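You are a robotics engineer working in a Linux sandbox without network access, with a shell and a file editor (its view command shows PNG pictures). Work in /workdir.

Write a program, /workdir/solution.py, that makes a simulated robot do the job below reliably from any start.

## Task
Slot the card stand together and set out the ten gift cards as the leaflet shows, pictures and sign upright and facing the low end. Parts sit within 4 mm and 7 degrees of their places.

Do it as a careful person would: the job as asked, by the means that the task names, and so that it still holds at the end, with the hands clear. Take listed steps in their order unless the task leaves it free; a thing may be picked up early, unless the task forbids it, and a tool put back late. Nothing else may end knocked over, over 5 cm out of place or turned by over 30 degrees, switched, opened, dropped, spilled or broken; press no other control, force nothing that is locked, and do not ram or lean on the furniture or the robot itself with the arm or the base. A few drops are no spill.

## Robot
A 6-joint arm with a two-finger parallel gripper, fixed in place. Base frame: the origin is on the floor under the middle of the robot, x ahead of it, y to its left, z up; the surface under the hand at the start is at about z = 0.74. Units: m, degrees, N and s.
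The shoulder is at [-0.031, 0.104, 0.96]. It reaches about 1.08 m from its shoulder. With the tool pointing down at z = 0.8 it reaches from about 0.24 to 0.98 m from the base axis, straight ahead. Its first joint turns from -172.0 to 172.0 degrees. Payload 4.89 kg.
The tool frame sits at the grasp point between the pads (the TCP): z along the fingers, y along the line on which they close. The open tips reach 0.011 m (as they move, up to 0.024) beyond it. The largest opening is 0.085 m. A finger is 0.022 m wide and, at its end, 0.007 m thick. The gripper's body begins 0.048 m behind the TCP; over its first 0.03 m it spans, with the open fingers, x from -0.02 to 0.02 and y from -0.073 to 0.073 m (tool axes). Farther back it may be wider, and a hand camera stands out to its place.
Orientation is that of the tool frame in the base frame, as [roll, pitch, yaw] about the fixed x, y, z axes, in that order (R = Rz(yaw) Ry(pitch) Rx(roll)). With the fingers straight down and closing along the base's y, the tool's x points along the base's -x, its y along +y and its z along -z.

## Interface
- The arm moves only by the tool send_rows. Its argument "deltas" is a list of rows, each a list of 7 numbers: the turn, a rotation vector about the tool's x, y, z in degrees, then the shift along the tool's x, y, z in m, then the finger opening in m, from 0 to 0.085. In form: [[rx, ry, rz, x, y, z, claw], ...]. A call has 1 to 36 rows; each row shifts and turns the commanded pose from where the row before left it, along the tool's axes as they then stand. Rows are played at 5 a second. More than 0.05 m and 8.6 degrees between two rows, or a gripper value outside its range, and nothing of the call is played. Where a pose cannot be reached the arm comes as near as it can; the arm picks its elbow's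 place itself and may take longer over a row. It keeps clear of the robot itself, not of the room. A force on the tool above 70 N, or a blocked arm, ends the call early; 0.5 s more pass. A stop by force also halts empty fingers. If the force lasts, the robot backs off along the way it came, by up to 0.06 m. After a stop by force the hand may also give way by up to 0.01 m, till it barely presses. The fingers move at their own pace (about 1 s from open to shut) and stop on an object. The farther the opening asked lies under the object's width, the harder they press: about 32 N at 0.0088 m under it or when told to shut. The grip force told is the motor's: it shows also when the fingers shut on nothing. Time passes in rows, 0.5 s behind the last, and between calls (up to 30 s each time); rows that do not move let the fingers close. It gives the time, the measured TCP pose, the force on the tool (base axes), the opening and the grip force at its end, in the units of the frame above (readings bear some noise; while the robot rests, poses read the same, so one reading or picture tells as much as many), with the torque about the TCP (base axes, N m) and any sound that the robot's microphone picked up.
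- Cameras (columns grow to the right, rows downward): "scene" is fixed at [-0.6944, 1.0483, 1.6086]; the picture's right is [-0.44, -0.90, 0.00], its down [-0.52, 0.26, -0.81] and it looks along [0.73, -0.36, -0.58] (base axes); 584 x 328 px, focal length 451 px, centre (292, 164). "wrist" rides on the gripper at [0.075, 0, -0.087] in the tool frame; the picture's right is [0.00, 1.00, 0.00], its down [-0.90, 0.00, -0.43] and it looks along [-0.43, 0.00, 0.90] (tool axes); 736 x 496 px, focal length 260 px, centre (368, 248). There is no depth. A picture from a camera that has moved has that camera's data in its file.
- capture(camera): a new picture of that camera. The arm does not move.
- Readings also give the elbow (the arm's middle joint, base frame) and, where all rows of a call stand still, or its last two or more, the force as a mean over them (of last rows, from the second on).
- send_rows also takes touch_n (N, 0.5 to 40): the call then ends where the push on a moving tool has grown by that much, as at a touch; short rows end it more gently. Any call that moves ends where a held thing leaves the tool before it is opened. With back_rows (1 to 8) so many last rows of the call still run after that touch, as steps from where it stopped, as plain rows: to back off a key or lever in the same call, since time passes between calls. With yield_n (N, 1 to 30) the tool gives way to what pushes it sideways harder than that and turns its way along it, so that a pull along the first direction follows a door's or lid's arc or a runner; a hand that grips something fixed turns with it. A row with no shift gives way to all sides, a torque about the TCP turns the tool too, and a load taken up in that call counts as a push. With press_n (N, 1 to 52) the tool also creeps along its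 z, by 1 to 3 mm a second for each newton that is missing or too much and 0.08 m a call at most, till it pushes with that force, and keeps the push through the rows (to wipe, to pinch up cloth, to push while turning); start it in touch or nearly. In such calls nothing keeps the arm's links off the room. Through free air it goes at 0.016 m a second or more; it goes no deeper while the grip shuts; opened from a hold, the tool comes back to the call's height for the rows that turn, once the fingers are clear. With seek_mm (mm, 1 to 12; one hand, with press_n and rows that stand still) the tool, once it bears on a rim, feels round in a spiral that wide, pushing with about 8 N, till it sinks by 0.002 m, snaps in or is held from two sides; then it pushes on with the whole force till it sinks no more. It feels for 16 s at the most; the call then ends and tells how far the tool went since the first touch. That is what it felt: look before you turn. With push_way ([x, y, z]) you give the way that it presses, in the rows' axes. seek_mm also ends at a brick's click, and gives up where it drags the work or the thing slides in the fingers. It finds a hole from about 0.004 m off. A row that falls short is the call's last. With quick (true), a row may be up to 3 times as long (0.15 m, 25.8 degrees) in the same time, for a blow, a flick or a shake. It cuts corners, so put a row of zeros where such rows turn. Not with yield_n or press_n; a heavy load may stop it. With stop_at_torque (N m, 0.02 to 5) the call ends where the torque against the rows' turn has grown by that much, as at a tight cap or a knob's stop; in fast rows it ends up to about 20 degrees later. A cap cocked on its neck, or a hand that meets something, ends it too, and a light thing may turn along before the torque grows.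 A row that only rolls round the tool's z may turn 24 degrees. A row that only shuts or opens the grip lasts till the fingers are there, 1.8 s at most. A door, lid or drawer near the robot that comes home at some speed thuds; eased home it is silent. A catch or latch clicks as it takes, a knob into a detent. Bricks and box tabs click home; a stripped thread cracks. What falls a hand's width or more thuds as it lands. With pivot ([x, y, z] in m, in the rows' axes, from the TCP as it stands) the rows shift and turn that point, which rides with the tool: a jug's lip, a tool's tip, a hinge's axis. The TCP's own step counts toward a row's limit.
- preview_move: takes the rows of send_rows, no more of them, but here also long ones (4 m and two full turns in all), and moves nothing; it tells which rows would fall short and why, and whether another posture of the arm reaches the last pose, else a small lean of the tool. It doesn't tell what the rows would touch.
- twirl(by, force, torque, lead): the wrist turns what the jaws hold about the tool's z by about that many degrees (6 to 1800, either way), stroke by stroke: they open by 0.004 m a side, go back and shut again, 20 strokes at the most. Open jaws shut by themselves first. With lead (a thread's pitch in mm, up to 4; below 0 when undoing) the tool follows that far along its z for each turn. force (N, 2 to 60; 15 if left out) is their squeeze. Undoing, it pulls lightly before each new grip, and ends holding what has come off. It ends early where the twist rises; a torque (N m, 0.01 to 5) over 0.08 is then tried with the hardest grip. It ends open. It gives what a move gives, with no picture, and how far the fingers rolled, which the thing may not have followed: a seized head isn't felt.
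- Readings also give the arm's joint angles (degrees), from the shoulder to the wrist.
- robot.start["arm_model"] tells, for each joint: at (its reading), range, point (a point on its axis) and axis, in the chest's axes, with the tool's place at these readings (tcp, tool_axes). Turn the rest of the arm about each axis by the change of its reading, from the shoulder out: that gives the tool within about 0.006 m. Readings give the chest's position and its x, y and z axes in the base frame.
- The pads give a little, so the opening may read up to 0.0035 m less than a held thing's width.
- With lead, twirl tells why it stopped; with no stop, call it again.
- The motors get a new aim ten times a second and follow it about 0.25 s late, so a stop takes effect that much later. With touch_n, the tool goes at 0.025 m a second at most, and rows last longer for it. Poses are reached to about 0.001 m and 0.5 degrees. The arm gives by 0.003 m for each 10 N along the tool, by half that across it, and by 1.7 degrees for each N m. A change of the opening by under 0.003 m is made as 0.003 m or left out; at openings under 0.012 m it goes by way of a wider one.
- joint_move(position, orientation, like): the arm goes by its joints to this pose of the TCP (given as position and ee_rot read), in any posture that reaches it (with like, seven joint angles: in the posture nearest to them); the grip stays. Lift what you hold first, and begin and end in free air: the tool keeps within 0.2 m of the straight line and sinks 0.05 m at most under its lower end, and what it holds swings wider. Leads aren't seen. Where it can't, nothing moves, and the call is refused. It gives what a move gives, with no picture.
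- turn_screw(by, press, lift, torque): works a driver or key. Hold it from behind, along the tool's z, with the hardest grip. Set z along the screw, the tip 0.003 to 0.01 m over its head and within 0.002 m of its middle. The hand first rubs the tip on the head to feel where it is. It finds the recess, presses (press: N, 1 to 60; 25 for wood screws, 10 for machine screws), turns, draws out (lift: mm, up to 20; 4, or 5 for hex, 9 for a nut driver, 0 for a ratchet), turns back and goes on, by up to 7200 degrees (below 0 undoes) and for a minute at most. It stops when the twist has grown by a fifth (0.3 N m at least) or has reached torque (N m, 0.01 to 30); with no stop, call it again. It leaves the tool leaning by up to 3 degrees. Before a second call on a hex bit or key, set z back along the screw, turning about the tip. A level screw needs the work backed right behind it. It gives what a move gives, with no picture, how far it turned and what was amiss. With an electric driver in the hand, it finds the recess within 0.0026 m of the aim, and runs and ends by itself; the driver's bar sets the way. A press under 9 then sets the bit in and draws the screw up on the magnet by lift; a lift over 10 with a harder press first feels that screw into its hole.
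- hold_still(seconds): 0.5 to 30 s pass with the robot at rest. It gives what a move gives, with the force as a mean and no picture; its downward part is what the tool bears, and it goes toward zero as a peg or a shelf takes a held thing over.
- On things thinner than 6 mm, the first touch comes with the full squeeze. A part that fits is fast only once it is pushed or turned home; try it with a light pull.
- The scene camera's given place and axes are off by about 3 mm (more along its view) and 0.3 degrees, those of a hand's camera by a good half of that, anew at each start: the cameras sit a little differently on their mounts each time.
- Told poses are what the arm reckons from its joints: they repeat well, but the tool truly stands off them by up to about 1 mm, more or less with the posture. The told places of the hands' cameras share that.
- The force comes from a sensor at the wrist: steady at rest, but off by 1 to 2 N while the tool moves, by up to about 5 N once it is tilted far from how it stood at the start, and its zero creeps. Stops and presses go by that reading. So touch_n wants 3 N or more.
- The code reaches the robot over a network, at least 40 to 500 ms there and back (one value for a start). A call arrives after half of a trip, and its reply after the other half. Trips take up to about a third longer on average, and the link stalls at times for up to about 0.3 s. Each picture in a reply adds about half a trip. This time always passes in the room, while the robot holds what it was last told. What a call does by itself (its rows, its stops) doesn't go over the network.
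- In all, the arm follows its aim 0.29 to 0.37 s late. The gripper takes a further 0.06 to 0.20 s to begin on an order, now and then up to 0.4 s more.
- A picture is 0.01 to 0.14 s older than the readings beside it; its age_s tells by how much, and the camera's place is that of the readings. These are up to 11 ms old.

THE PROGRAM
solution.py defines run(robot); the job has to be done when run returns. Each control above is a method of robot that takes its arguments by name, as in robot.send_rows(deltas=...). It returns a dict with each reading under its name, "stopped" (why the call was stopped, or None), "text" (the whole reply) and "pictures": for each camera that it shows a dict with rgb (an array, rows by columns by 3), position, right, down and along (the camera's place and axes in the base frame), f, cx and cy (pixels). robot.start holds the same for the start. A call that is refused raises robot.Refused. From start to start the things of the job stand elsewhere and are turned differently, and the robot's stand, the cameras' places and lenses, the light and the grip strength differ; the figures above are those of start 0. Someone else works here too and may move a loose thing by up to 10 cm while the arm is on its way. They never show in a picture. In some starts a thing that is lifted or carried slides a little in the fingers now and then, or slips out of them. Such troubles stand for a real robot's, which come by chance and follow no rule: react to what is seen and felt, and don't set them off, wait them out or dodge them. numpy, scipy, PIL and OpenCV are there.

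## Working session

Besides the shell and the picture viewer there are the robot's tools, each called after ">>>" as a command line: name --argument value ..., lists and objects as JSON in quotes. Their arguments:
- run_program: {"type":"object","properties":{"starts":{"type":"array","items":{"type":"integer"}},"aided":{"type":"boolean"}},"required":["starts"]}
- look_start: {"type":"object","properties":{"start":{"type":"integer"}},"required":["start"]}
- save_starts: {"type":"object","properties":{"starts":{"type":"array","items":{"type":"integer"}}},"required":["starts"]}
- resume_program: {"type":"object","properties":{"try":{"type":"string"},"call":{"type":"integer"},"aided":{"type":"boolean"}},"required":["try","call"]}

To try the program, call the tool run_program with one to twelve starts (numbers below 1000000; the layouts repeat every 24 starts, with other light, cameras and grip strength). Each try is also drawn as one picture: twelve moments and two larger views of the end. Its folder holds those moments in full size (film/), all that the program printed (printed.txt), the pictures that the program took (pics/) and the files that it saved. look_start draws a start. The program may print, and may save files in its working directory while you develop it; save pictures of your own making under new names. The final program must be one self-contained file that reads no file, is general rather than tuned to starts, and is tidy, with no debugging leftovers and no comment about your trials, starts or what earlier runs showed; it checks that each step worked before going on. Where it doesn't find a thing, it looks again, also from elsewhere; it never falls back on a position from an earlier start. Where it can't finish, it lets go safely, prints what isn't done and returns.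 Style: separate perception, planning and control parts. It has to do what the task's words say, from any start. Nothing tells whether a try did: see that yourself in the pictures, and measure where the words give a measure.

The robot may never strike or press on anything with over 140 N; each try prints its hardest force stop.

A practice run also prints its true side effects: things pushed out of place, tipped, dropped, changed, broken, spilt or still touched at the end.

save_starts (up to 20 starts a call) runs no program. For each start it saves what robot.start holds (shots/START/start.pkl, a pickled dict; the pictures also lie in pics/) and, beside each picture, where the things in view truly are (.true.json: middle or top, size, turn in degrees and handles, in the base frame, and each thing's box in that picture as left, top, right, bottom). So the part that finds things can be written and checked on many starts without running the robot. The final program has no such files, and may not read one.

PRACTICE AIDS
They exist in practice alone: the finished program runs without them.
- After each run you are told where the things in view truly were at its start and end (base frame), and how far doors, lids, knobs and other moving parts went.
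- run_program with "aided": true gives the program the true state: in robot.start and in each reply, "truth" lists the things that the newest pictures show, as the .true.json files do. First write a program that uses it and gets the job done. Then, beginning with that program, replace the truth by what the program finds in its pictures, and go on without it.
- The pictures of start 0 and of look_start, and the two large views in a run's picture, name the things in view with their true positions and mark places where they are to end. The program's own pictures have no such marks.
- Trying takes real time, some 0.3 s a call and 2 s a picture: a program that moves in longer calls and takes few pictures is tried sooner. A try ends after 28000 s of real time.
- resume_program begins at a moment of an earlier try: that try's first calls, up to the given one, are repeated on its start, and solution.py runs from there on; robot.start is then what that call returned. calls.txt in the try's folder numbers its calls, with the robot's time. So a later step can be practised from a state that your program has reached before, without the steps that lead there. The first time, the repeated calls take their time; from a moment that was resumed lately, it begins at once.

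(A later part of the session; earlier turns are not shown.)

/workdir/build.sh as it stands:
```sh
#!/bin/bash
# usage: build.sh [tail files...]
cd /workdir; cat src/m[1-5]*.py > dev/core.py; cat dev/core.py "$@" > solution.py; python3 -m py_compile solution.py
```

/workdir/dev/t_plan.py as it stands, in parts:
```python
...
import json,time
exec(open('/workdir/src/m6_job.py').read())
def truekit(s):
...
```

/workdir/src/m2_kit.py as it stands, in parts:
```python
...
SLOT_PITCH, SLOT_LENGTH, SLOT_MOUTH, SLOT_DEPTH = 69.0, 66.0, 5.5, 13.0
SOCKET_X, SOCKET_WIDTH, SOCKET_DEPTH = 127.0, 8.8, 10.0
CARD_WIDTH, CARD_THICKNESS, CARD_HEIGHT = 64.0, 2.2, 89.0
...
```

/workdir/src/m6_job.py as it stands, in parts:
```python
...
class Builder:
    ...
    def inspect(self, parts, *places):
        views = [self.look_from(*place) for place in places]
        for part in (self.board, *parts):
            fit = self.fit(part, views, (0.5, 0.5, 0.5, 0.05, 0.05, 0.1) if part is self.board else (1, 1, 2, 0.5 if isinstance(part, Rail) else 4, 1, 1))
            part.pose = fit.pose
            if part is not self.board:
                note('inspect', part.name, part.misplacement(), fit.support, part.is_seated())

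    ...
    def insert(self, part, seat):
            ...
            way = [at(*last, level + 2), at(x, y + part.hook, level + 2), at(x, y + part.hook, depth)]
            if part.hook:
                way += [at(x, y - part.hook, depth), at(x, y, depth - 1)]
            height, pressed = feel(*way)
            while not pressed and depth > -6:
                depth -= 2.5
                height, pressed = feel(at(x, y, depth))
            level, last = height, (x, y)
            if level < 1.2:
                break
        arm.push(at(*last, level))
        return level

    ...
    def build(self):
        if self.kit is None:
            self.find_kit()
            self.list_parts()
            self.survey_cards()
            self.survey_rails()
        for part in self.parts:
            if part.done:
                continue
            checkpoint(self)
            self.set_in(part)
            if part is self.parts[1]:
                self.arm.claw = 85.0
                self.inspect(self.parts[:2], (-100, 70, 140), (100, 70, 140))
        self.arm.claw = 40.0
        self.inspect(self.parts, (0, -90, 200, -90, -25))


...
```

```bash
cd /workdir && awk '/== left butterfly/{f=1} f||!/feel/' runs/015_start6/notes.txt | cut -c1-150
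```

```text
== orange card call 266
      fit#0 CARD v[0] d=[-0.16 -0.45  0.   -5.7   0.18  0.15] sup=0.75 [(36, 36), (2, 2), (43, 57)]
grasp [  0.     0.   101.03 180.     0.     0.  ] 20.2
gripped 2.0 29.7 [ 0.2 -0.3  0.4]
      fit#1 CARD v[1] d=[ 0.21 -0.43 -0.02 -0.13 -0.06 -0.33] sup=0.50 [(14, 19), (1, 2), (25, 50)]
      truth-belief [ 2.24 -0.42 -0.47] yaw -0.0 tilt 6 believed 5.7
      fit#2 CARD v[2] d=[ 0.24 -0.36 -0.04 -0.1  -0.09 -0.15] sup=1.00 [(16, 16), (2, 2), (50, 50)]
      truth-belief [ 2.13 -0.81 -0.83] yaw -0.0 tilt 2 believed 1.8
      fit#3 four slot rail v[2] d=[-0.25  0.29 -0.05  0.   -0.    0.  ] sup=0.64 [(72, 113), (9, 9), (0, 0)]
      fit#4 CARD v[3] d=[ 0.18 -0.03  0.12 -2.17  0.06 -0.05] sup=0.83 [(38, 38), (2, 2), (45, 54)]
released orange card [ 0.18 -0.03  0.12 -2.17  0.06 -0.05] True
      truth-belief [ 1.98 -0.04 -0.65] yaw -0.1 tilt 2 believed 2.2
== teal card call 287
      fit#5 CARD v[4] d=[-0.42 -0.43 -0.07 -5.81  0.15 -0.02] sup=0.96 [(35, 36), (2, 2), (55, 57)]
grasp [  0.     0.   101.03 180.     0.     0.  ] 20.2
gripped 2.0 29.3 [0.2 0.1 0.4]
      fit#6 CARD v[5] d=[ 0.51 -0.35 -0.   -0.08 -0.11 -0.12] sup=0.66 [(15, 16), (1, 2), (33, 50)]
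      truth-belief [ 1.9   0.05 -0.41] yaw -0.3 tilt 6 believed 5.7
      fit#7 CARD v[6] d=[ 0.36 -0.59 -0.04 -0.25 -0.07 -0.1 ] sup=0.94 [(15, 16), (2, 2), (49, 50)]
      truth-belief [ 2.18 -0.54 -0.97] yaw -0.3 tilt 2 believed 1.7
      fit#8 four slot rail v[6] d=[-0.03  0.18 -0.03  0.    0.    0.01] sup=0.75 [(39, 52), (6, 6), (0, 0)]
      fit#9 CARD v[7] d=[-0.02 -0.    0.17 -3.93 -0.04  0.18] sup=0.80 [(36, 36), (2, 2), (43, 54)]
released teal card [-0.02 -0.    0.17 -3.93 -0.04  0.18] True
      truth-belief [ 1.18 -0.39 -0.63] yaw -0.3 tilt 4 believed 3.9
== pink card call 308
      fit#10 CARD v[8] d=[-0.44 -0.51 -0.02 -5.76  0.19  0.15] sup=0.65 [(36, 36), (2, 2), (37, 57)]
grasp [  0.     0.   101.03 180.     0.     0.  ] 20.2
gripped 2.0 29.6 [-1.4 -2.3  0. ]
      fit#11 CARD v[9] d=[ 0.18 -0.42 -0.02 -0.12 -0.1  -0.16] sup=0.81 [(13, 16), (1, 2), (48, 50)]
      truth-belief [ 2.54  0.15 -0.43] yaw -0.2 tilt 6 believed 5.7
      fit#12 CARD v[10] d=[ 0.46 -0.69 -0.03 -0.31 -0.15 -0.08] sup=1.00 [(17, 17), (2, 2), (50, 50)]
      truth-belief [ 1.73 -0.29 -0.94] yaw -0.2 tilt 2 believed 1.7
      fit#13 three slot rail v[10] d=[-0.   -0.05  0.04  0.   -0.    0.07] sup=0.89 [(143, 161), (4, 4), (0, 0)]
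      fit#14 CARD v[11] d=[-0.61 -0.14 -0.03 -3.81 -0.04 -0.06] sup=0.83 [(38, 38), (2, 2), (45, 54)]
released pink card [-0.61 -0.14 -0.03 -3.81 -0.04 -0.06] True
      truth-belief [ 2.    0.08 -1.2 ] yaw -0.2 tilt 4 believed 3.8
== green card call 329
      fit#15 CARD v[12] d=[-0.44 -0.35  0.13 -5.74  0.15  0.09] sup=0.95 [(36, 36), (2, 2), (54, 57)]
grasp [  0.     0.   101.03 180.     0.     0.  ] 20.2
gripped 2.0 29.5 [-0.7 -1.2  0.8]
      fit#16 CARD v[13] d=[ 0.65 -0.76 -0.   -0.34 -0.14 -0.12] sup=0.94 [(17, 17), (1, 2), (47, 50)]
      truth-belief [ 1.98 -0.19  0.19] yaw -0.1 tilt 6 believed 5.8
      fit#17 CARD v[14] d=[ 0.51 -0.62 -0.06 -0.28 -0.1  -0.15] sup=0.78 [(15, 16), (2, 2), (39, 50)]
      truth-belief [ 2.3  -0.15 -0.39] yaw -0.2 tilt 2 believed 1.6
      fit#18 three slot rail v[14] d=[-0.2   0.16 -0.03 -0.   -0.01 -0.03] sup=0.81 [(105, 130), (3, 3), (0, 0)]
      fit#19 CARD v[15] d=[ 0.02 -0.24 -0.01 -2.59 -0.02 -0.15] sup=0.91 [(36, 36), (2, 2), (49, 54)]
released green card [ 0.02 -0.24 -0.01 -2.59 -0.02 -0.15] True
      truth-belief [ 1.85 -0.75 -1.28] yaw -0.1 tilt 3 believed 2.6
== yellow card call 350
      fit#20 CARD v[16] d=[-0.37 -0.48  0.05 -5.77  0.16  0.11] sup=0.95 [(38, 38), (2, 2), (58, 61)]
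grasp [  6.22   0.    96.21 178.46   0.   -23.49] 20.2
gripped 2.0 29.1 [ 0.  -3.4  1. ]
      fit#21 CARD v[17] d=[ 0.12 -0.38 -0.01 -0.12 -0.11 -0.13] sup=0.76 [(14, 14), (2, 2), (41, 54)]
      truth-belief [ 2.04 -0.24 -0.51] yaw -0.2 tilt 6 believed 6.0
      fit#22 CARD v[18] d=[ 0.33 -0.07  0.06  0.08 -0.23 -0.09] sup=0.54 [(11, 13), (2, 2), (30, 56)]
      truth-belief [ 2.33 -0.01  0.12] yaw 0.1 tilt 2 believed 1.8
      fit#23 CARD v[19] d=[-0.12  0.15  0.13 -2.13  0.07 -0.  ] sup=0.93 [(38, 38), (2, 2), (57, 61)]
released yellow card [-304.74 -145.72  -24.27   -2.13    0.08   -0.2 ] False
      truth-belief [ 1.54 -0.5  -0.01] yaw -0.0 tilt 2 believed 2.1
== yellow card call 371
      fit#24 CARD v[20] d=[-0.43 -0.34  0.   -2.04  0.09 -0.02] sup=0.85 [(35, 35), (1, 1), (45, 53)]
grasp [  0.     0.   101.03 180.     0.     0.  ] 20.2
gripped 2.0 29.2 [ 0.3 -0.7  0. ]
      fit#25 CARD v[21] d=[ 0.24  0.32 -0.04  0.26  0.04 -0.43] sup=0.82 [(25, 29), (1, 2), (41, 50)]
      truth-belief [ 2.17  0.08 -0.28] yaw 0.1 tilt 2 believed 1.9
      fit#26 CARD v[22] d=[ 0.62 -0.76 -0.01 -0.36 -0.17 -0.05] sup=1.00 [(17, 17), (2, 2), (50, 50)]
      truth-belief [ 2.17 -0.67 -0.39] yaw -0.3 tilt 2 believed 1.8
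      fit#27 three slot rail v[22] d=[ 0.26  0.21  0.02  0.   -0.    0.01] sup=0.86 [(56, 65), (7, 7), (0, 0)]
      fit#28 CARD v[23] d=[ 0.11 -0.15  0.09 -3.23  0.06  0.03] sup=0.74 [(36, 36), (2, 2), (40, 54)]
released yellow card [ 0.11 -0.15  0.09 -3.23  0.06  0.03] True
      truth-belief [ 1.74 -0.39 -1.36] yaw -0.2 tilt 3 believed 3.2
== left butterfly call 392
      fit#29 TOPPER v[24] d=[ 0.13  0.04  0.07 -0.26 -0.07  0.27] sup=0.88 [(17, 18), (0, 0), (46, 52)]
grasp [  0.     0.    91.15 180.     0.     0.  ] 24.0
gripped 6.0 34.5 [ 0.3 -0.1 -0.2]
      fit#30 TOPPER v[25] d=[-0.29  0.    0.1   0.17  0.12 -0.08] sup=0.88 [(8, 9), (2, 2), (28, 32)]
      fit#31 TOPPER v[26] d=[-0.37 -0.26  0.09  0.    0.14 -0.06] sup=0.84 [(8, 9), (1, 2), (27, 32)]
      fit#32 socket rail v[26] d=[ 0.15 -0.26 -0.04  0.    0.   -0.07] sup=0.65 [(96, 148), (3, 5), (0, 0)]
   feel 404 [-0.51 -0.17  7.45 -0.2   0.03  0.14] aim [ 0.06 -0.01  7.53] F [0.   0.42 0.  ] T [0.   0.1  0.04]
   feel 405 [-0.08 -0.6   4.65 -0.2   0.03  0.14] aim [ 0.05 -0.01  5.03] F [-0.28  0.    0.  ] T [0.06 0.05 0.04]
   feel 406 [-0.15 -0.83  2.35 -0.3   0.03  0.14] aim [ 0.04 -0.01  2.53] F [-0.64  0.21  0.2 ] T [0.05 0.01 0.03]
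   feel 407 [-0.22 -0.76 -0.25 -0.3   0.03  0.14] aim [ 0.03 -0.01  0.03] F [-0.35  0.21 -0.2 ] T [0.06 0.04 0.03]
   feel 408 [-0.44 -0.67 -2.75 -0.2   0.03  0.14] aim [ 0.03 -0.01 -2.47] F [-0.21  0.21 -0.4 ] T [0.06 0.07 0.05]
   feel 409 [-0.15 -0.53 -3.35 -0.2   0.03  0.14] aim [ 0.02 -0.01 -4.97] F [-0.21 -0.21  3.2 ] T [0.03 0.04 0.05]
      fit#33 TOPPER v[27] d=[-0.11 -0.74 -0.08  0.69  0.77  0.32] sup=0.93 [(19, 19), (0, 0), (50, 54)]
released left butterfly [-0.11 -0.74 -0.08  0.69  0.77  0.32] True
== right butterfly call 414
      fit#34 TOPPER v[28] d=[-0.14 -0.58  0.04  0.15  0.12  0.16] sup=0.94 [(18, 18), (0, 0), (50, 53)]
grasp [  0.     0.    91.15 180.     0.     0.  ] 24.0
gripped 6.0 34.3 [ 0.3 -0.5  0.1]
      fit#35 TOPPER v[29] d=[-0.53 -0.14  0.09  0.09  0.18 -0.05] sup=0.94 [(9, 9), (2, 2), (30, 32)]
      fit#36 TOPPER v[30] d=[-0.54 -0.24  0.11 -0.    0.18  0.  ] sup=0.91 [(9, 9), (2, 2), (29, 32)]
      fit#37 socket rail v[30] d=[-0.05  0.5   0.03  0.   -0.    0.08] sup=0.76 [(28, 37), (6, 7), (0, 0)]
   feel 425 [-0.03  0.08  7.63  0.1   0.22  0.16] aim [-0.03 -0.01  7.52] F [-0.71  0.43 -0.2 ] T [0.04 0.08 0.04]
   feel 426 [-0.1   0.15  5.13  0.1   0.22  0.16] aim [-0.03 -0.01  5.02] F [-0.49  0.64 -0.2 ] T [0.01 0.09 0.04]
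   feel 427 [-0.03  0.08  2.33  0.1   0.22  0.16] aim [-0.02 -0.01  2.52] F [-0.07  0.5  -0.1 ] T [0.01 0.15 0.05]
   feel 428 [-0.03  0.08  0.33  0.1   0.22  0.16] aim [-0.01 -0.01  0.02] F [-0.42  0.43 -0.3 ] T [0.02 0.11 0.05]
   feel 429 [-0.24  0.01 -2.37  0.1   0.22  0.16] aim [-0.01 -0.01 -2.48] F [-0.64  0.21  0.2 ] T [0.04 0.07 0.04]
   feel 430 [-0.03 -0.06 -3.47  0.1   0.22  0.16] aim [-0.   -0.01 -4.98] F [-0.21  0.21  3.7 ] T [-0.03  0.13  0.04]
      fit#38 TOPPER v[31] d=[-0.02 -0.34 -0.06  0.73  1.02  0.27] sup=0.86 [(18, 19), (0, 0), (49, 57)]
released right butterfly [-0.02 -0.34 -0.06  0.73  1.02  0.27] True
== sign call 435
      fit#39 SIGN v[32] d=[-0.69 -0.38  0.04 -1.57  0.11  0.09] sup=1.00 [(73, 73), (2, 2), (5, 6)]
grasp [-88.5    0.    39.52 163.14  -0.    76.07] 24.0
gripped 6.0 34.4 [-0.6 -0.1 -0.7]
      fit#40 SIGN v[33] d=[-0.8   0.16 -0.27  0.01  0.17  0.13] sup=0.94 [(75, 80), (3, 5), (2, 2)]
      truth-belief [ 0.13  1.17 -0.86] yaw 0.0 tilt 1 believed 1.4
      fit#41 SIGN v[34] d=[-0.71 -0.06 -0.35  0.01  0.2   0.18] sup=0.99 [(79, 80), (3, 4), (2, 2)]
      truth-belief [ 0.69  0.56 -0.91] yaw 0.0 tilt 3 believed 3.0
      fit#42 BOARD v[34] d=[-0.35 -0.22  0.11 -0.01 -0.01  0.01] sup=0.74 [(49, 66), (8, 8), (0, 0)]
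   feel 446 [ 0.73  0.33  7.47  0.01 -0.07 -0.12] aim [-0.06  0.33  6.49] F [0.71 0.14 0.3 ] T [-0.11 -0.12 -0.01]
   feel 447 [ 0.59  0.36  4.97  0.08 -0.07 -0.04] aim [-0.05  0.23  4.01] F [0.28 0.85 0.1 ] T [-0.1 -0.1  0. ]
   feel 448 [ 0.67  0.55  2.44  0.26 -0.18 -0.01] aim [-0.04  0.03  1.52] F [1.63 2.9  1.5 ] T [-0.05 -0.23  0.  ]
   feel 449 [ 0.6   0.5   1.69  0.26 -0.28 -0.  ] aim [-0.03 -0.07 -0.96] F [1.77 2.19 4.1 ] T [-0.04 -0.26  0.02]
   feel 450 [ 0.44  0.05  2.    0.05 -0.47 -0.02] aim [-0.68 -0.07 -0.81] F [ 4.53 -0.    4.9 ] T [-0.09 -0.28  0.01]
   feel 451 [-0.03  0.17  1.32  0.4  -0.09  0.04] aim [-0.01 -0.77 -0.46] F [0.07 3.46 4.5 ] T [ 0.03 -0.11  0.05]
   feel 452 [ 0.09  0.31  1.41  0.01 -0.17 -0.01] aim [-0.01  0.63 -1.24] F [ 1.2  -2.05  5.1 ] T [-0.13 -0.13  0.04]
   feel 453 [ 0.87 -0.35  1.25  0.01 -0.17 -0.11] aim [ 0.69 -0.07 -1.04] F [ 0.49 -1.2   5.4 ] T [-0.11 -0.23  0.02]
   feel 454 [-0.04  0.01  1.62  0.26 -0.28 -0.  ] aim [-0.72 -0.77 -1.16] F [2.55 1.55 6.5 ] T [-0.06 -0.19  0.01]
   feel 455 [-0.06  0.28  1.71 -0.13 -0.36 -0.06] aim [-0.67  0.63 -0.95] F [ 3.68 -2.55  6.7 ] T [-0.21 -0.25 -0.01]
   feel 456 [ 0.87  0.1   1.43  0.07 -0.17 -0.04] aim [ 0.66 -0.77 -0.76] F [0.99 0.71 3.5 ] T [-0.11 -0.15  0.  ]
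   feel 457 [ 1.01  0.52  1.4   0.01 -0.17 -0.01] aim [ 0.76  0.63 -1.1 ] F [ 0.64 -1.34  6.  ] T [-0.17 -0.23 -0.03]
   feel 458 [ 0.23 -0.03  1.9   0.05 -0.47 -0.02] aim [-1.44 -0.07 -1.09] F [ 4.81 -0.85  6.8 ] T [-0.12 -0.29  0.01]
   feel 459 [ 0.25 -0.11  1.44  0.4  -0.09  0.04] aim [-0.01 -1.47 -0.46] F [0.14 4.38 2.1 ] T [ 0.01 -0.12  0.01]
   feel 460 [ 0.18 -0.18  1.75  0.38 -0.29 -0.05] aim [-0.06 -1.57 -3.02] F [0.78 2.47 9.9 ] T [-0.07 -0.23 -0.02]
   feel 461 [ 0.23  0.11  1.49 -0.25 -0.16 -0.12] aim [-0.04  1.33 -0.82] F [-0.14 -3.54  6.  ] T [-0.28 -0.12 -0.05]
   feel 462 [ 1.23  0.26  1.18  0.14 -0.07  0.03] aim [ 1.39 -0.07 -0.97] F [-1.41  0.14  5.3 ] T [-0.08 -0.16  0.03]
      fit#43 SIGN v[35] d=[-0.06  0.47  0.19  2.07 -0.   -0.11] sup=0.69 [(56, 76), (3, 3), (11, 16)]
released sign [-0.06  0.47  0.19  2.07 -0.   -0.11] True
      truth-belief [1.57 0.55 0.43] yaw 0.1 tilt 0 believed 2.1
      fit#44 BOARD v[36] d=[-0.3   0.09  0.99 -0.01  0.02 -0.15] sup=1.00 [(73, 73), (12, 12), (0, 0)]
      fit#45 SIDE v[36] d=[ 0.15  0.08  0.42 -2.39  0.1  -0.08] sup=1.00 [(4, 4), (1, 2), (7, 7)]
inspect left side [-0.19 -0.01 -0.63 -2.65 -0.16 -0.05] 1.0 False
      fit#46 SIDE v[36] d=[ 0.35  0.32  0.58  0.34  0.07 -0.44] sup=0.86 [(4, 4), (2, 2), (6, 7)]
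inspect right side [ 0.52 -0.65 -0.61  0.28  0.04 -0.34] 0.8571428571428571 True
      fit#47 socket rail v[36] d=[ 0.   -0.05 -0.39 -0.   -0.01  0.  ] sup=0.00 [(2, 2), (0, 0), (0, 0)]
inspect socket rail [ 2.25  0.25 -0.16 -0.14  0.05  0.27] 0.0 True
      fit#48 four slot rail v[36] d=[-0.52  0.63  1.15  0.13  0.23 -0.04] sup=0.40 [(42, 54), (6, 15), (0, 0)]
inspect four slot rail [ 0.87  0.65  0.59 -0.    0.3   0.24] 0.4 True
      fit#49 three slot rail v[36] d=[-0.9  -1.04  0.3   0.18  0.1   0.  ] sup=0.98 [(92, 94), (14, 14), (0, 0)]
inspect three slot rail [ 0.38 -0.69  0.64  0.04  0.16  0.34] 0.9787234042553191 True
      fit#50 CARD v[36] d=[-0.59 -0.08 -0.06 -1.1   0.17  0.11] sup=1.00 [(3, 3), (0, 0), (22, 22)]
inspect red card [-0.96  0.59  0.33 -1.99  0.15  0.6 ] 1.0 True
      fit#51 CARD v[36] d=[-0.12 -0.35 -0.02 -1.03  0.03  0.04] sup=1.00 [(24, 24), (0, 0), (22, 22)]
inspect black card [-0.03 -0.52  0.3  -4.1  -0.03 -0.09] 1.0 True
      fit#52 CARD v[36] d=[-0.27  0.05  0.05 -1.26 -0.01 -0.15] sup=0.91 [(4, 4), (0, 0), (20, 22)]
inspect white card [ 0.03  0.06  0.45 -3.07 -0.02 -0.22] 0.9090909090909091 True
      fit#53 CARD v[36] d=[-0.35 -0.45  0.91 -1.56  0.11  0.75] sup=0.86 [(12, 14), (0, 0), (26, 28)]
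inspect blue card [ 0.31 -1.57 -0.26 -4.07  0.12  0.75] 0.8571428571428571 True
      fit#54 CARD v[36] d=[-1.19  0.    0.67 -1.75 -0.08  0.03] sup=0.80 [(8, 10), (0, 0), (32, 33)]
inspect purple card [ 0.1  -1.23 -0.58 -2.5   0.3   0.03] 0.8 True
      fit#55 CARD v[36] d=[-0.25 -0.17  0.74 -0.05  0.1  -0.2 ] sup=0.97 [(10, 10), (0, 0), (32, 33)]
inspect orange card [ 0.54 -0.99 -0.11 -2.22  0.15 -0.23] 0.9696969696969697 True
      fit#56 CARD v[36] d=[-0.24 -0.12  0.42  0.61 -0.3  -0.54] sup=0.93 [(13, 14), (0, 0), (26, 27)]
inspect teal card [ 0.32 -0.67 -0.13 -3.33 -0.36 -0.3 ] 0.9285714285714286 True
      fit#57 CARD v[36] d=[-0.93 -0.21 -0.06 -0.51  0.07  0.13] sup=0.54 [(14, 26), (0, 0), (41, 42)]
inspect pink card [-0.67  0.25 -0.47 -4.33  0.04  0.08] 0.5384615384615384 True
      fit#58 CARD v[36] d=[-0.51 -0.12  0.68 -0.    0.11  0.14] sup=0.96 [(26, 26), (0, 0), (27, 28)]
inspect green card [ 0.18  0.47  0.36 -2.59  0.09 -0.03] 0.9642857142857143 True
      fit#59 CARD v[36] d=[-0.14 -0.21  0.24  0.12 -0.43 -0.73] sup=1.00 [(26, 26), (0, 0), (42, 42)]
inspect yellow card [ 0.89  0.65  0.16 -3.11 -0.39 -0.69] 1.0 True
      fit#60 TOPPER v[36] d=[-0.51 -0.32 -0.05  1.95 -0.16 -0.15] sup=0.90 [(0, 0), (0, 0), (9, 10)]
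inspect left butterfly [-0.58 -1.33  0.26  2.65  0.61  0.08] 0.9 True
      fit#61 TOPPER v[36] d=[-0.52  0.2  -0.03 -1.46 -0.25  0.02] sup=1.00 [(0, 0), (0, 0), (9, 9)]
inspect right butterfly [-0.54 -0.1   0.29 -0.73  0.77  0.3 ] 1.0 True
      fit#62 SIGN v[36] d=[ 0.07  0.99  2.74  2.62 -0.05 -0.2 ] sup=0.90 [(56, 59), (2, 2), (9, 10)]
inspect sign [ 0.51  1.28  1.96  4.69 -0.04 -0.16] 0.9 True
PRINT calls 469 views 37 real 536
```

View /workdir/runs/015_start6/film.png

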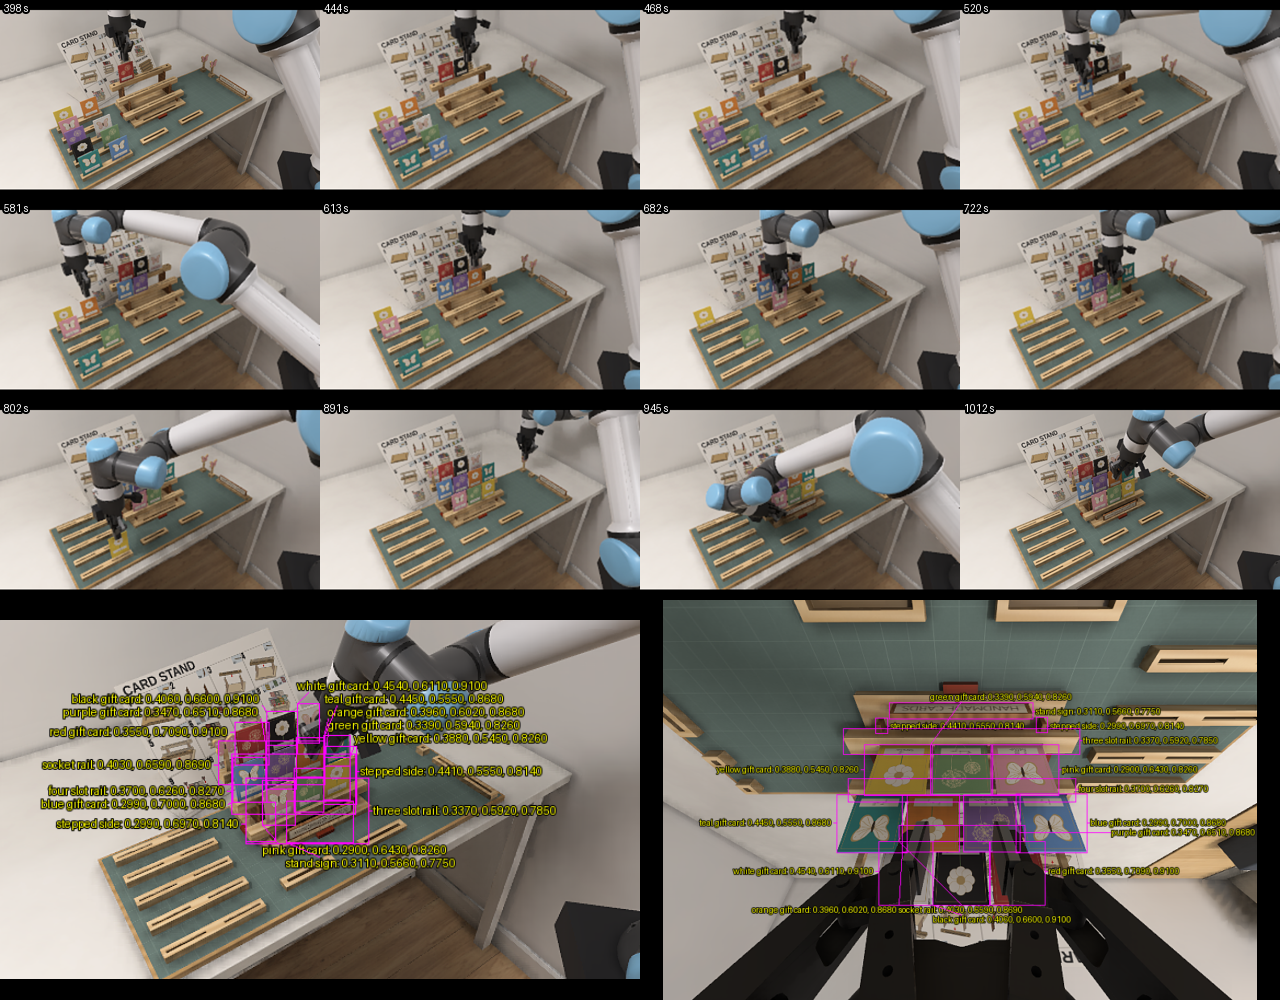

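```bash
cd /workdir && python3 - <<'E'
p='src/m2_kit.py'; s=open(p).read()
s=s.replace("127.0, 8.8, 10.0","127.0, 8.8, 13.0")
open(p,'w').write(s)
p='src/m6_job.py'; s=open(p).read()
s=s.replace("if level < 1.2:","if level < (1.5 if isinstance(part, Rail) else 2.5):")
s=s.replace("self.inspect(self.parts, (0, -90, 200, -90, -25))","self.inspect(self.parts, (0, -90, 250, -90, -25), (0, -10, 230, 90, 0))")
open(p,'w').write(s)
E
./build.sh src/m6_job.py dev/hooks.py
```

```text
(no output)
```

>>> run_program --starts '[0,1,2,3]' --aided true

```text
start 0: the program crashed; ended at 355 s after 130 calls; force stops 0; side effects: none; picture: runs/016_start0/film.png
truly, at the start (base frame, m): stepped side middle [0.15, 0.6, 0.814], turned -135.0 degrees; stepped side middle [0.274, 0.475, 0.814], turned 45.0 degrees; three slot rail middle [0.467, 0.431, 0.765], turned 45.0 degrees; four slot rail middle [0.507, 0.391, 0.765], turned 45.0 degrees; socket rail middle [0.428, 0.47, 0.765], turned 45.0 degrees; pink gift card middle [0.095, 0.894, 0.802], turned -45.0 degrees; green gift card middle [0.078, 0.736, 0.802], turned -45.0 degrees; yellow gift card middle [0.139, 0.938, 0.802], turned -45.0 degrees; blue gift card middle [0.034, 0.692, 0.802], turned -45.0 degrees; purple gift card middle [0.051, 0.85, 0.802], turned -45.0 degrees; orange gift card middle [0.21, 0.867, 0.802], turned -45.0 degrees; teal gift card middle [-0.036, 0.763, 0.802], turned -45.0 degrees; red gift card middle [0.166, 0.823, 0.802], turned -45.0 degrees; black gift card middle [0.007, 0.806, 0.802], turned -45.0 degrees; white gift card middle [0.122, 0.78, 0.802], turned -45.0 degrees; stand sign middle [0.504, 0.306, 0.775], turned -135.0 degrees
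truly, at the end (base frame, m): stepped side middle [0.265, 0.732, 0.814], turned -45.0 degrees; stepped side middle [0.407, 0.591, 0.814], turned -45.0 degrees; three slot rail middle [0.302, 0.628, 0.788], turned 135.0 degrees; four slot rail middle [0.336, 0.661, 0.827], turned -45.0 degrees; socket rail middle [0.369, 0.694, 0.869], turned 135.0 degrees; pink gift card middle [0.096, 0.895, 0.802], turned -45.0 degrees; green gift card middle [0.079, 0.737, 0.802], turned -45.0 degrees; yellow gift card middle [0.14, 0.939, 0.802], turned -45.0 degrees; blue gift card middle [0.035, 0.693, 0.802], turned -45.0 degrees; purple gift card middle [0.052, 0.851, 0.802], turned -45.0 degrees; orange gift card middle [0.211, 0.868, 0.802], turned -45.0 degrees; teal gift card middle [-0.035, 0.764, 0.802], turned -45.0 degrees; red gift card middle [0.167, 0.825, 0.802], turned -45.0 degrees; black gift card middle [0.009, 0.808, 0.802], turned -45.0 degrees; white gift card middle [0.123, 0.781, 0.802], turned -45.0 degrees; stand sign middle [0.504, 0.306, 0.775], turned -135.0 degrees
the fingers met something at the three slot rail
calls 130 views 36 real 439
Traceback (most recent call last):
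  File "solution.py", line 1294, in run
    try: _run(_Spy(robot))
         ~~~~^^^^^^^^^^^^^
  File "solution.py", line 1224, in run
    builder.build()
    ~~~~~~~~~~~~~^^
  File "solution.py", line 1213, in build
    self.set_in(part)
    ~~~~~~~~~~~^^^^^^
  File "solution.py", line 1185, in set_in
    stopover = self.pick(part)
  File "solution.py", line 1092, in pick
    stopover, part.pose, grasp, arm.claw = plan_move(arm.kinematics, part, self.solids(part), self.stopovers(part))
                                           ~~~~~~~~~^^^^^^^^^^^^^^^^^^^^^^^^^^^^^^^^^^^^^^^^^^^^^^^^^^^^^^^^^^^^^^^
  File "solution.py", line 879, in plan_move
    plan = plan_grasp(kinematics, part, part.pose, part.seat(), solids, margin)
  File "solution.py", line 870, in plan_grasp
    pose, opening = start @ turn(Z, angle), part.width + 2 * gap
                    ~~~~~~^~~~~~~~~~~~~~~~
ValueError: matmul: Input operand 0 does not have enough dimensions (has 0, gufunc core with signature (n?,k),(k,m?)->(n?,m?) requires 1)

start 1: the program ran to its end; ended at 474 s after 179 calls; force stops 0; side effects: none; picture: runs/016_start1/film.png
truly, at the start (base frame, m): stepped side middle [0.221, 0.6, 0.814], turned -135.0 degrees; stepped side middle [0.345, 0.475, 0.814], turned 45.0 degrees; three slot rail middle [0.538, 0.431, 0.765], turned 45.0 degrees; four slot rail middle [0.578, 0.391, 0.765], turned 45.0 degrees; socket rail middle [0.499, 0.47, 0.765], turned 45.0 degrees; pink gift card middle [0.166, 0.894, 0.802], turned -45.0 degrees; green gift card middle [0.149, 0.736, 0.802], turned -45.0 degrees; yellow gift card middle [0.21, 0.938, 0.802], turned -45.0 degrees; blue gift card middle [0.105, 0.692, 0.802], turned -45.0 degrees; purple gift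 card middle [0.122, 0.85, 0.802], turned -45.0 degrees; orange gift card middle [0.28, 0.867, 0.802], turned -45.0 degrees; teal gift card middle [0.034, 0.763, 0.802], turned -45.0 degrees; red gift card middle [0.237, 0.823, 0.802], turned -45.0 degrees; black gift card middle [0.078, 0.806, 0.802], turned -45.0 degrees; white gift card middle [0.193, 0.78, 0.802], turned -45.0 degrees; stand sign middle [0.575, 0.306, 0.775], turned -135.0 degrees
truly, at the end (base frame, m): stepped side middle [0.336, 0.731, 0.814], turned -45.0 degrees; stepped side middle [0.477, 0.589, 0.814], turned -45.0 degrees; three slot rail middle [0.523, 0.45, 0.765], turned 77.0 degrees; four slot rail middle [0.406, 0.66, 0.827], turned -45.0 degrees; socket rail middle [0.439, 0.693, 0.869], turned 135.0 degrees; pink gift card middle [0.167, 0.895, 0.802], turned -45.0 degrees; green gift card middle [0.15, 0.737, 0.802], turned -45.0 degrees; yellow gift card middle [0.211, 0.939, 0.802], turned -45.0 degrees; blue gift card middle [0.106, 0.693, 0.802], turned -45.0 degrees; purple gift card middle [0.123, 0.851, 0.802], turned -45.0 degrees; orange gift card middle [0.281, 0.868, 0.802], turned -45.0 degrees; teal gift card middle [0.035, 0.764, 0.802], turned -45.0 degrees; red gift card middle [0.238, 0.824, 0.802], turned -45.0 degrees; black gift card middle [0.079, 0.807, 0.802], turned -45.0 degrees; white gift card middle [0.194, 0.781, 0.802], turned -45.0 degrees; stand sign middle [0.575, 0.306, 0.775], turned -135.0 degrees
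the arm was stopped: stopped in row 12: the held thing left the tool; the commanded pose is now the measured one
STOP the arm was stopped: stopped in row 12: the held thing left the tool; the commanded pose is now the measured one
calls 179 views 39 real 817

start 2: the program ran to its end; ended at 132 s after 61 calls; force stops 0; side effects: none; picture: runs/016_start2/film.png
truly, at the start (base frame, m): stepped side middle [0.185, 0.564, 0.814], turned -135.0 degrees; stepped side middle [0.31, 0.44, 0.814], turned 45.0 degrees; three slot rail middle [0.503, 0.395, 0.765], turned 45.0 degrees; four slot rail middle [0.542, 0.356, 0.765], turned 45.0 degrees; socket rail middle [0.463, 0.435, 0.765], turned 45.0 degrees; pink gift card middle [0.131, 0.859, 0.802], turned -45.0 degrees; green gift card middle [0.114, 0.7, 0.802], turned -45.0 degrees; yellow gift card middle [0.174, 0.903, 0.802], turned -45.0 degrees; blue gift card middle [0.07, 0.656, 0.802], turned -45.0 degrees; purple gift card middle [0.087, 0.815, 0.802], turned -45.0 degrees; orange gift card middle [0.245, 0.832, 0.802], turned -45.0 degrees; teal gift card middle [-0.001, 0.727, 0.802], turned -45.0 degrees; red gift card middle [0.201, 0.788, 0.802], turned -45.0 degrees; black gift card middle [0.043, 0.771, 0.802], turned -45.0 degrees; white gift card middle [0.157, 0.744, 0.802], turned -45.0 degrees; stand sign middle [0.54, 0.271, 0.775], turned -135.0 degrees
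truly, at the end (base frame, m): stepped side middle [0.301, 0.696, 0.814], turned -45.0 degrees; stepped side middle [0.442, 0.555, 0.814], turned -45.0 degrees; three slot rail middle [0.503, 0.395, 0.765], turned 45.0 degrees; four slot rail middle [0.542, 0.356, 0.765], turned 45.0 degrees; socket rail middle [0.457, 0.462, 0.765], turned 56.0 degrees; pink gift card middle [0.131, 0.859, 0.802], turned -45.0 degrees; green gift card middle [0.114, 0.701, 0.802], turned -45.0 degrees; yellow gift card middle [0.175, 0.903, 0.802], turned -45.0 degrees; blue gift card middle [0.07, 0.657, 0.802], turned -45.0 degrees; purple gift card middle [0.087, 0.815, 0.802], turned -45.0 degrees; orange gift card middle [0.245, 0.832, 0.802], turned -45.0 degrees; teal gift card middle [-0.001, 0.728, 0.802], turned -45.0 degrees; red gift card middle [0.202, 0.788, 0.802], turned -45.0 degrees; black gift card middle [0.043, 0.771, 0.802], turned -45.0 degrees; white gift card middle [0.158, 0.745, 0.802], turned -45.0 degrees; stand sign middle [0.54, 0.271, 0.775], turned -135.0 degrees
the arm was stopped: stopped in row 8: the held thing left the tool; the commanded pose is now the measured one
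STOP the arm was stopped: stopped in row 8: the held thing left the tool; the commanded pose is now the measured one
calls 61 views 23 real 124

start 3: the program ran to its end; ended at 574 s after 273 calls; force stops 0; side effects: none; picture: runs/016_start3/film.png
truly, at the start (base frame, m): stepped side middle [0.291, 0.6, 0.814], turned -135.0 degrees; stepped side middle [0.416, 0.475, 0.814], turned 45.0 degrees; three slot rail middle [0.609, 0.431, 0.765], turned 45.0 degrees; four slot rail middle [0.648, 0.391, 0.765], turned 45.0 degrees; socket rail middle [0.569, 0.47, 0.765], turned 45.0 degrees; pink gift card middle [0.237, 0.894, 0.802], turned -45.0 degrees; green gift card middle [0.22, 0.736, 0.802], turned -45.0 degrees; yellow gift card middle [0.28, 0.938, 0.802], turned -45.0 degrees; blue gift card middle [0.176, 0.692, 0.802], turned -45.0 degrees; purple gift card middle [0.193, 0.85, 0.802], turned -45.0 degrees; orange gift card middle [0.351, 0.867, 0.802], turned -45.0 degrees; teal gift card middle [0.105, 0.763, 0.802], turned -45.0 degrees; red gift card middle [0.307, 0.823, 0.802], turned -45.0 degrees; black gift card middle [0.149, 0.806, 0.802], turned -45.0 degrees; white gift card middle [0.263, 0.78, 0.802], turned -45.0 degrees; stand sign middle [0.646, 0.306, 0.775], turned -135.0 degrees
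truly, at the end (base frame, m): stepped side middle [0.406, 0.732, 0.814], turned -45.0 degrees; four slot rail middle [0.477, 0.661, 0.827], turned -45.0 degrees; socket rail middle [0.511, 0.694, 0.869], turned -45.0 degrees; pink gift card middle [0.238, 0.895, 0.802], turned -45.0 degrees; green gift card middle [0.221, 0.737, 0.802], turned -45.0 degrees; yellow gift card middle [0.282, 0.939, 0.802], turned -45.0 degrees; orange gift card middle [0.502, 0.638, 0.868], turned -45.0 degrees; teal gift card middle [0.106, 0.764, 0.802], turned -45.0 degrees; red gift card middle [0.463, 0.744, 0.91], turned -45.0 degrees; black gift card middle [0.511, 0.695, 0.911], turned -45.0 degrees; white gift card middle [0.561, 0.646, 0.91], turned -45.0 degrees; stand sign middle [0.646, 0.306, 0.775], turned -135.0 degrees; butterfly pick middle [0.738, 0.401, 0.802], turned -45.0 degrees; butterfly pick middle [0.78, 0.443, 0.802], turned -45.0 degrees; card stand board middle [0.428, 0.612, 0.755], turned -45.0 degrees; stand base middle [0.47, 0.653, 0.761], turned -45.0 degrees
the fingers met something at the teal card
STOP the fingers met something at the teal card
calls 273 views 66 real 653
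```

```bash
cd /workdir; for s in 0 2; do echo "#### $s"; awk '/== socket rail/{f=1} f' runs/016_start$s/notes.txt | cut -c1-148; done
```

```text
#### 0
== socket rail call 52
      fit#28 socket rail v[19] d=[ 0.02  0.2   0.42  0.04 -0.03  0.  ] sup=0.92 [(220, 238), (9, 9), (0, 0)]
grasp [  0.     0.    11.83 180.     0.     0.  ] 38.0
gripped 23.900000000000002 32.2 [ 0.7 -0.6  0.1]
      fit#29 socket rail v[20] d=[ 0.18 -0.06  0.1   0.04 -0.08  0.17] sup=1.00 [(215, 215), (11, 11), (0, 0)]
      truth-belief [ 0.47  0.02 -0.83] yaw 179.9 tilt 0 believed 0.1
      fit#30 socket rail v[21] d=[ 0.    0.03  0.01  0.   -0.01  0.01] sup=0.75 [(162, 215), (11, 11), (0, 0)]
      truth-belief [-1.13 -1.06 -0.38] yaw 179.9 tilt 8 believed 8.1
      fit#31 BOARD v[21] d=[0.02 0.08 0.4  0.01 0.03 0.08] sup=1.00 [(111, 111), (57, 57), (0, 0)]
      fit#32 SIDE v[21] d=[ 0.13  0.01  0.01  0.07  0.01 -0.01] sup=0.88 [(17, 17), (4, 4), (7, 8)]
      fit#33 SIDE v[21] d=[ 0.13 -0.19  0.    0.01  0.02  0.02] sup=0.85 [(53, 62), (18, 21), (29, 32)]
   feel 62 [ 0.22  0.61  5.4   0.14 -0.05 -0.06] aim [0.01 0.72 5.25] F [-0.36 -0.64 -0.4 ] T [0.06 0.08 0.02]
   feel 63 [ 0.15  0.19  3.94  0.14 -0.05 -0.06] aim [0.01 0.52 3.75] F [-0.64  0.07 -0.3 ] T [-0.03  0.03 -0.  ]
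   feel 64 [-0.06  0.02  1.24  0.14 -0.05 -0.06] aim [0.01 0.22 1.25] F [-0.28 -0.   -0.7 ] T [-0.01  0.09  0.02]
   feel 65 [ 0.03 -0.03  0.34  0.14 -0.15 -0.05] aim [ 0.01 -0.19 -1.15] F [-0.21 -0.06  3.2 ] T [-0.06  0.09  0.03]
      fit#34 socket rail v[22] d=[ 0.36 -0.36 -0.18 -0.17  0.23 -0.01] sup=0.85 [(204, 239), (9, 9), (0, 0)]
released socket rail [ 0.36 -0.36 -0.17 -0.27  0.23 -0.01] True
      truth-belief [-0.88 -0.93 -0.31] yaw 179.9 tilt 0 believed 0.3
== four slot rail call 69
      fit#35 four slot rail v[23] d=[ 0.06 -0.21  0.13 -0.04  0.09  0.  ] sup=0.81 [(213, 263), (8, 8), (0, 0)]
grasp [  0.     0.    16.83 180.     0.     0.  ] 38.0
gripped 23.900000000000002 31.6 [ 0.2 -0.9  0.3]
      fit#36 four slot rail v[24] d=[-0.91  0.07 -0.06 -0.04  0.07  0.15] sup=0.93 [(208, 224), (9, 9), (0, 0)]
      truth-belief [-0.96  1.12  0.09] yaw -0.0 tilt 0 believed 0.3
      fit#37 four slot rail v[25] d=[ 0.01 -0.13  0.17  0.06 -0.1  -0.01] sup=0.77 [(174, 225), (9, 9), (0, 0)]
      truth-belief [-0.87 -0.69 -0.59] yaw 0.1 tilt 8 believed 8.0
      fit#38 BOARD v[25] d=[ 0.09  0.08 -0.4   0.    0.03 -0.02] sup=0.98 [(151, 151), (43, 44), (0, 0)]
      fit#39 SIDE v[25] d=[ 0.07  0.03  0.02 -0.07  0.   -0.  ] sup=0.00 [(4, 4), (3, 3), (4, 5)]
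      fit#40 SIDE v[25] d=[-0.12 -0.06  0.06 -0.15  0.02  0.02] sup=0.72 [(46, 59), (13, 18), (47, 57)]
   feel 81 [-0.28  0.76  5.63  0.01 -0.16  0.26] aim [0.04 0.73 5.2 ] F [ 0.78  0.35 -0.2 ] T [0.09 0.11 0.02]
   feel 82 [-0.21  0.62  4.14  0.01 -0.16  0.26] aim [0.04 0.53 3.8 ] F [0.64 0.64 0.1 ] T [0.03 0.1  0.01]
   feel 83 [ 0.08  0.14  1.98 -0.09 -0.16  0.26] aim [0.04 0.23 1.3 ] F [0.28 0.85 1.9 ] T [ 0.09 -0.09  0.03]
   feel 84 [-0.06 -0.01  1.7   0.01 -0.16  0.26] aim [ 0.04 -0.17 -1.2 ] F [0.49 0.22 7.5 ] T [ 0.01 -0.06  0.03]
   feel 85 [-0.21  0.76  3.03  0.51  0.34  0.19] aim [ 0.04 -0.37 -3.  ] F [-0.22  0.52 11.1 ] T [0.24 0.16 0.01]
   feel 86 [ 0.2  -0.77  0.49 -0.29  0.14  0.22] aim [ 0.54 -0.27 -1.6 ] F [ 1.27 -1.26  6.5 ] T [-0.14  0.07 -0.  ]
      fit#41 four slot rail v[26] d=[ 0.29 -1.24  0.02 -0.05  0.11  0.12] sup=0.62 [(161, 258), (8, 8), (0, 0)]
released four slot rail [ 0.29 -1.24  0.02 -0.15  0.07  0.12] True
      truth-belief [-0.12 -0.64 -0.01] yaw -0.2 tilt 0 believed 0.1
== three slot rail call 90
      fit#42 three slot rail v[27] d=[ 0.25  0.09  0.6   0.01  0.02 -0.01] sup=0.91 [(214, 234), (9, 9), (0, 0)]
grasp [  0.     0.    16.83 180.     0.     0.  ] 38.0
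gripped 23.900000000000002 31.4 [-0.7 -0.6  3.7]
      fit#43 three slot rail v[28] d=[ 0.19  0.03 -0.23  0.01  0.03 -0.04] sup=1.00 [(213, 214), (11, 11), (0, 0)]
      truth-belief [ 0.19 -0.96 -0.74] yaw 179.9 tilt 0 believed 0.1
      fit#44 three slot rail v[29] d=[-0.15  0.03 -0.99 -0.01  0.69  0.11] sup=0.27 [(199, 217), (3, 11), (0, 0)]
      truth-belief [-0.18 -0.92 -1.86] yaw 179.8 tilt 8 believed 8.3
      fit#45 BOARD v[29] d=[-0.2   0.08 -0.26  0.02  0.01 -0.03] sup=1.00 [(98, 98), (14, 14), (0, 0)]
      fit#46 SIDE v[29] d=[-0.11  0.06  0.03 -0.04  0.   -0.  ] sup=0.00 [(4, 4), (1, 2), (2, 6)]
      fit#47 SIDE v[29] d=[-0.28 -0.07  0.01  0.11  0.    0.05] sup=0.62 [(20, 32), (8, 12), (73, 88)]
   feel 100 [0.18 0.96 6.01 0.07 0.11 0.19] aim [-0.04  0.77  5.24] F [-0.   -1.27  2.1 ] T [0.07 0.17 0.08]
   feel 101 [0.09 1.09 5.19 0.17 0.2  0.07] aim [-0.02  0.57  3.74] F [ 0.49 -1.34  3.9 ] T [0.1  0.21 0.04]
   feel 102 [-0.52  1.52  5.04  0.47  0.1   0.09] aim [0.03 0.07 0.44] F [-0.22 -0.76  7.9 ] T [0.18 0.16 0.01]
   feel 103 [ 0.29  1.76  5.02  0.57 -0.    0.11] aim [0.53 0.07 0.35] F [ 0.48 -1.89 10.3 ] T [0.29 0.16 0.03]
   feel 104 [-0.6   1.1   5.11  0.47 -0.1   0.12] aim [-0.47  0.07  0.34] F [ 0.42 -0.69  8.6 ] T [0.14 0.11 0.03]
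   feel 105 [ 0.59  1.31  5.78  0.37 -0.28  0.25] aim [1.03 0.07 0.36] F [-0.78  0.24 10.1 ] T [ 0.01 -0.07  0.06]
   feel 106 [-0.91  0.9   4.93  0.37 -0.01  0.01] aim [-0.98  0.17  1.03] F [ 0.55 -2.81  9.71] T [ 0.08  0.06 -0.03]
   feel 107 [ 0.28  1.07  5.11  0.37 -0.21  0.04] aim [0.23 0.07 0.25] F [ 0.77 -2.88  8.81] T [0.11 0.03 0.  ]
   feel 108 [-0.07  1.34  5.08  0.57 -0.21  0.04] aim [-0.27  0.07  0.44] F [ 0.42 -0.97  7.6 ] T [ 0.24  0.11 -0.01]
   feel 109 [ 0.48  1.56  5.54  0.37 -0.38  0.26] aim [0.73 0.07 0.35] F [-0.22 -0.61 10.5 ] T [ 0.13 -0.04  0.06]
   feel 110 [-0.95  0.95  4.82  0.37 -0.11  0.02] aim [-0.77  0.07  0.83] F [ 0.84 -2.53  8.81] T [ 0.06  0.07 -0.03]
   feel 111 [ 0.45  1.67  5.52  0.27 -0.3   0.15] aim [1.54 0.07 0.17] F [-3.4 -1.1  9.9] T [ 0.07 -0.06  0.01]
   feel 112 [-1.19  1.16  4.79  0.37 -0.01  0.01] aim [-1.47  0.07  0.82] F [ 3.74 -2.46  8.71] T [ 0.16  0.16 -0.01]
   feel 113 [ 0.53  1.07  4.91  0.47 -0.1   0.12] aim [ 2.04 -0.03  0.07] F [-1.92 -2.45  9.5 ] T [0.17 0.08 0.02]
   feel 114 [-1.27  0.72  4.65  0.37 -0.21  0.04] aim [-1.96  0.07  0.21] F [ 3.67 -2.39  9.21] T [ 0.13 -0.    0.01]
      fit#48 three slot rail v[30] d=[-0.47 -3.18  3.65  0.41 -0.05  0.09] sup=0.98 [(229, 233), (9, 9), (0, 0)]
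released three slot rail [-0.47 -3.17  3.66  0.29 -0.09  0.09] False
      truth-belief [-0.62  1.56 -0.29] yaw 179.8 tilt 15 believed 0.4
== three slot rail call 118
      fit#49 three slot rail v[31] d=[-0.03 -0.07 -0.7   0.09  0.39 -0.03] sup=0.76 [(113, 148), (12, 12), (0, 0)]
grasp [ 80.     0.    18.33 180.     0.     0.  ] 38.0
   CALL 121 stopped: stopped in row 13: the force on the tool changed by as much as was asked; the commanded pose now lies on the row's line, as far
PRINT the fingers met something at the three slot rail
== three slot rail call 122
      fit#50 three slot rail v[32] d=[-1.63 -0.06  0.08  0.02 -0.    0.13] sup=0.44 [(77, 142), (4, 9), (0, 0)]
      fit#51 three slot rail v[34] d=[-1.81  0.19  0.05 -0.    0.    0.48] sup=0.38 [(55, 72), (3, 8), (0, 0)]
PRINT calls 130 views 36 real 439
#### 2
== socket rail call 52
      fit#28 socket rail v[19] d=[-0.37 -0.07  0.47 -0.04 -0.12 -0.02] sup=0.94 [(221, 234), (9, 9), (0, 0)]
grasp [  0.     0.    11.83 180.     0.     0.  ] 38.0
gripped 23.900000000000002 28.3 [0.  1.  0.7]
      fit#29 socket rail v[20] d=[ 0.31  0.36  0.04  0.03 -0.08 -0.01] sup=0.98 [(203, 208), (11, 11), (0, 0)]
      truth-belief [-0.78 -0.84  0.15] yaw -179.7 tilt 0 believed 0.3
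   CALL 59 stopped: stopped in row 8: the held thing left the tool; the commanded pose is now the measured one []
PRINT the arm was stopped: stopped in row 8: the held thing left the tool; the commanded pose is now the measured one
PRINT STOP the arm was stopped: stopped in row 8: the held thing left the tool; the commanded pose is now the measured one
PRINT calls 61 views 23 real 124
```

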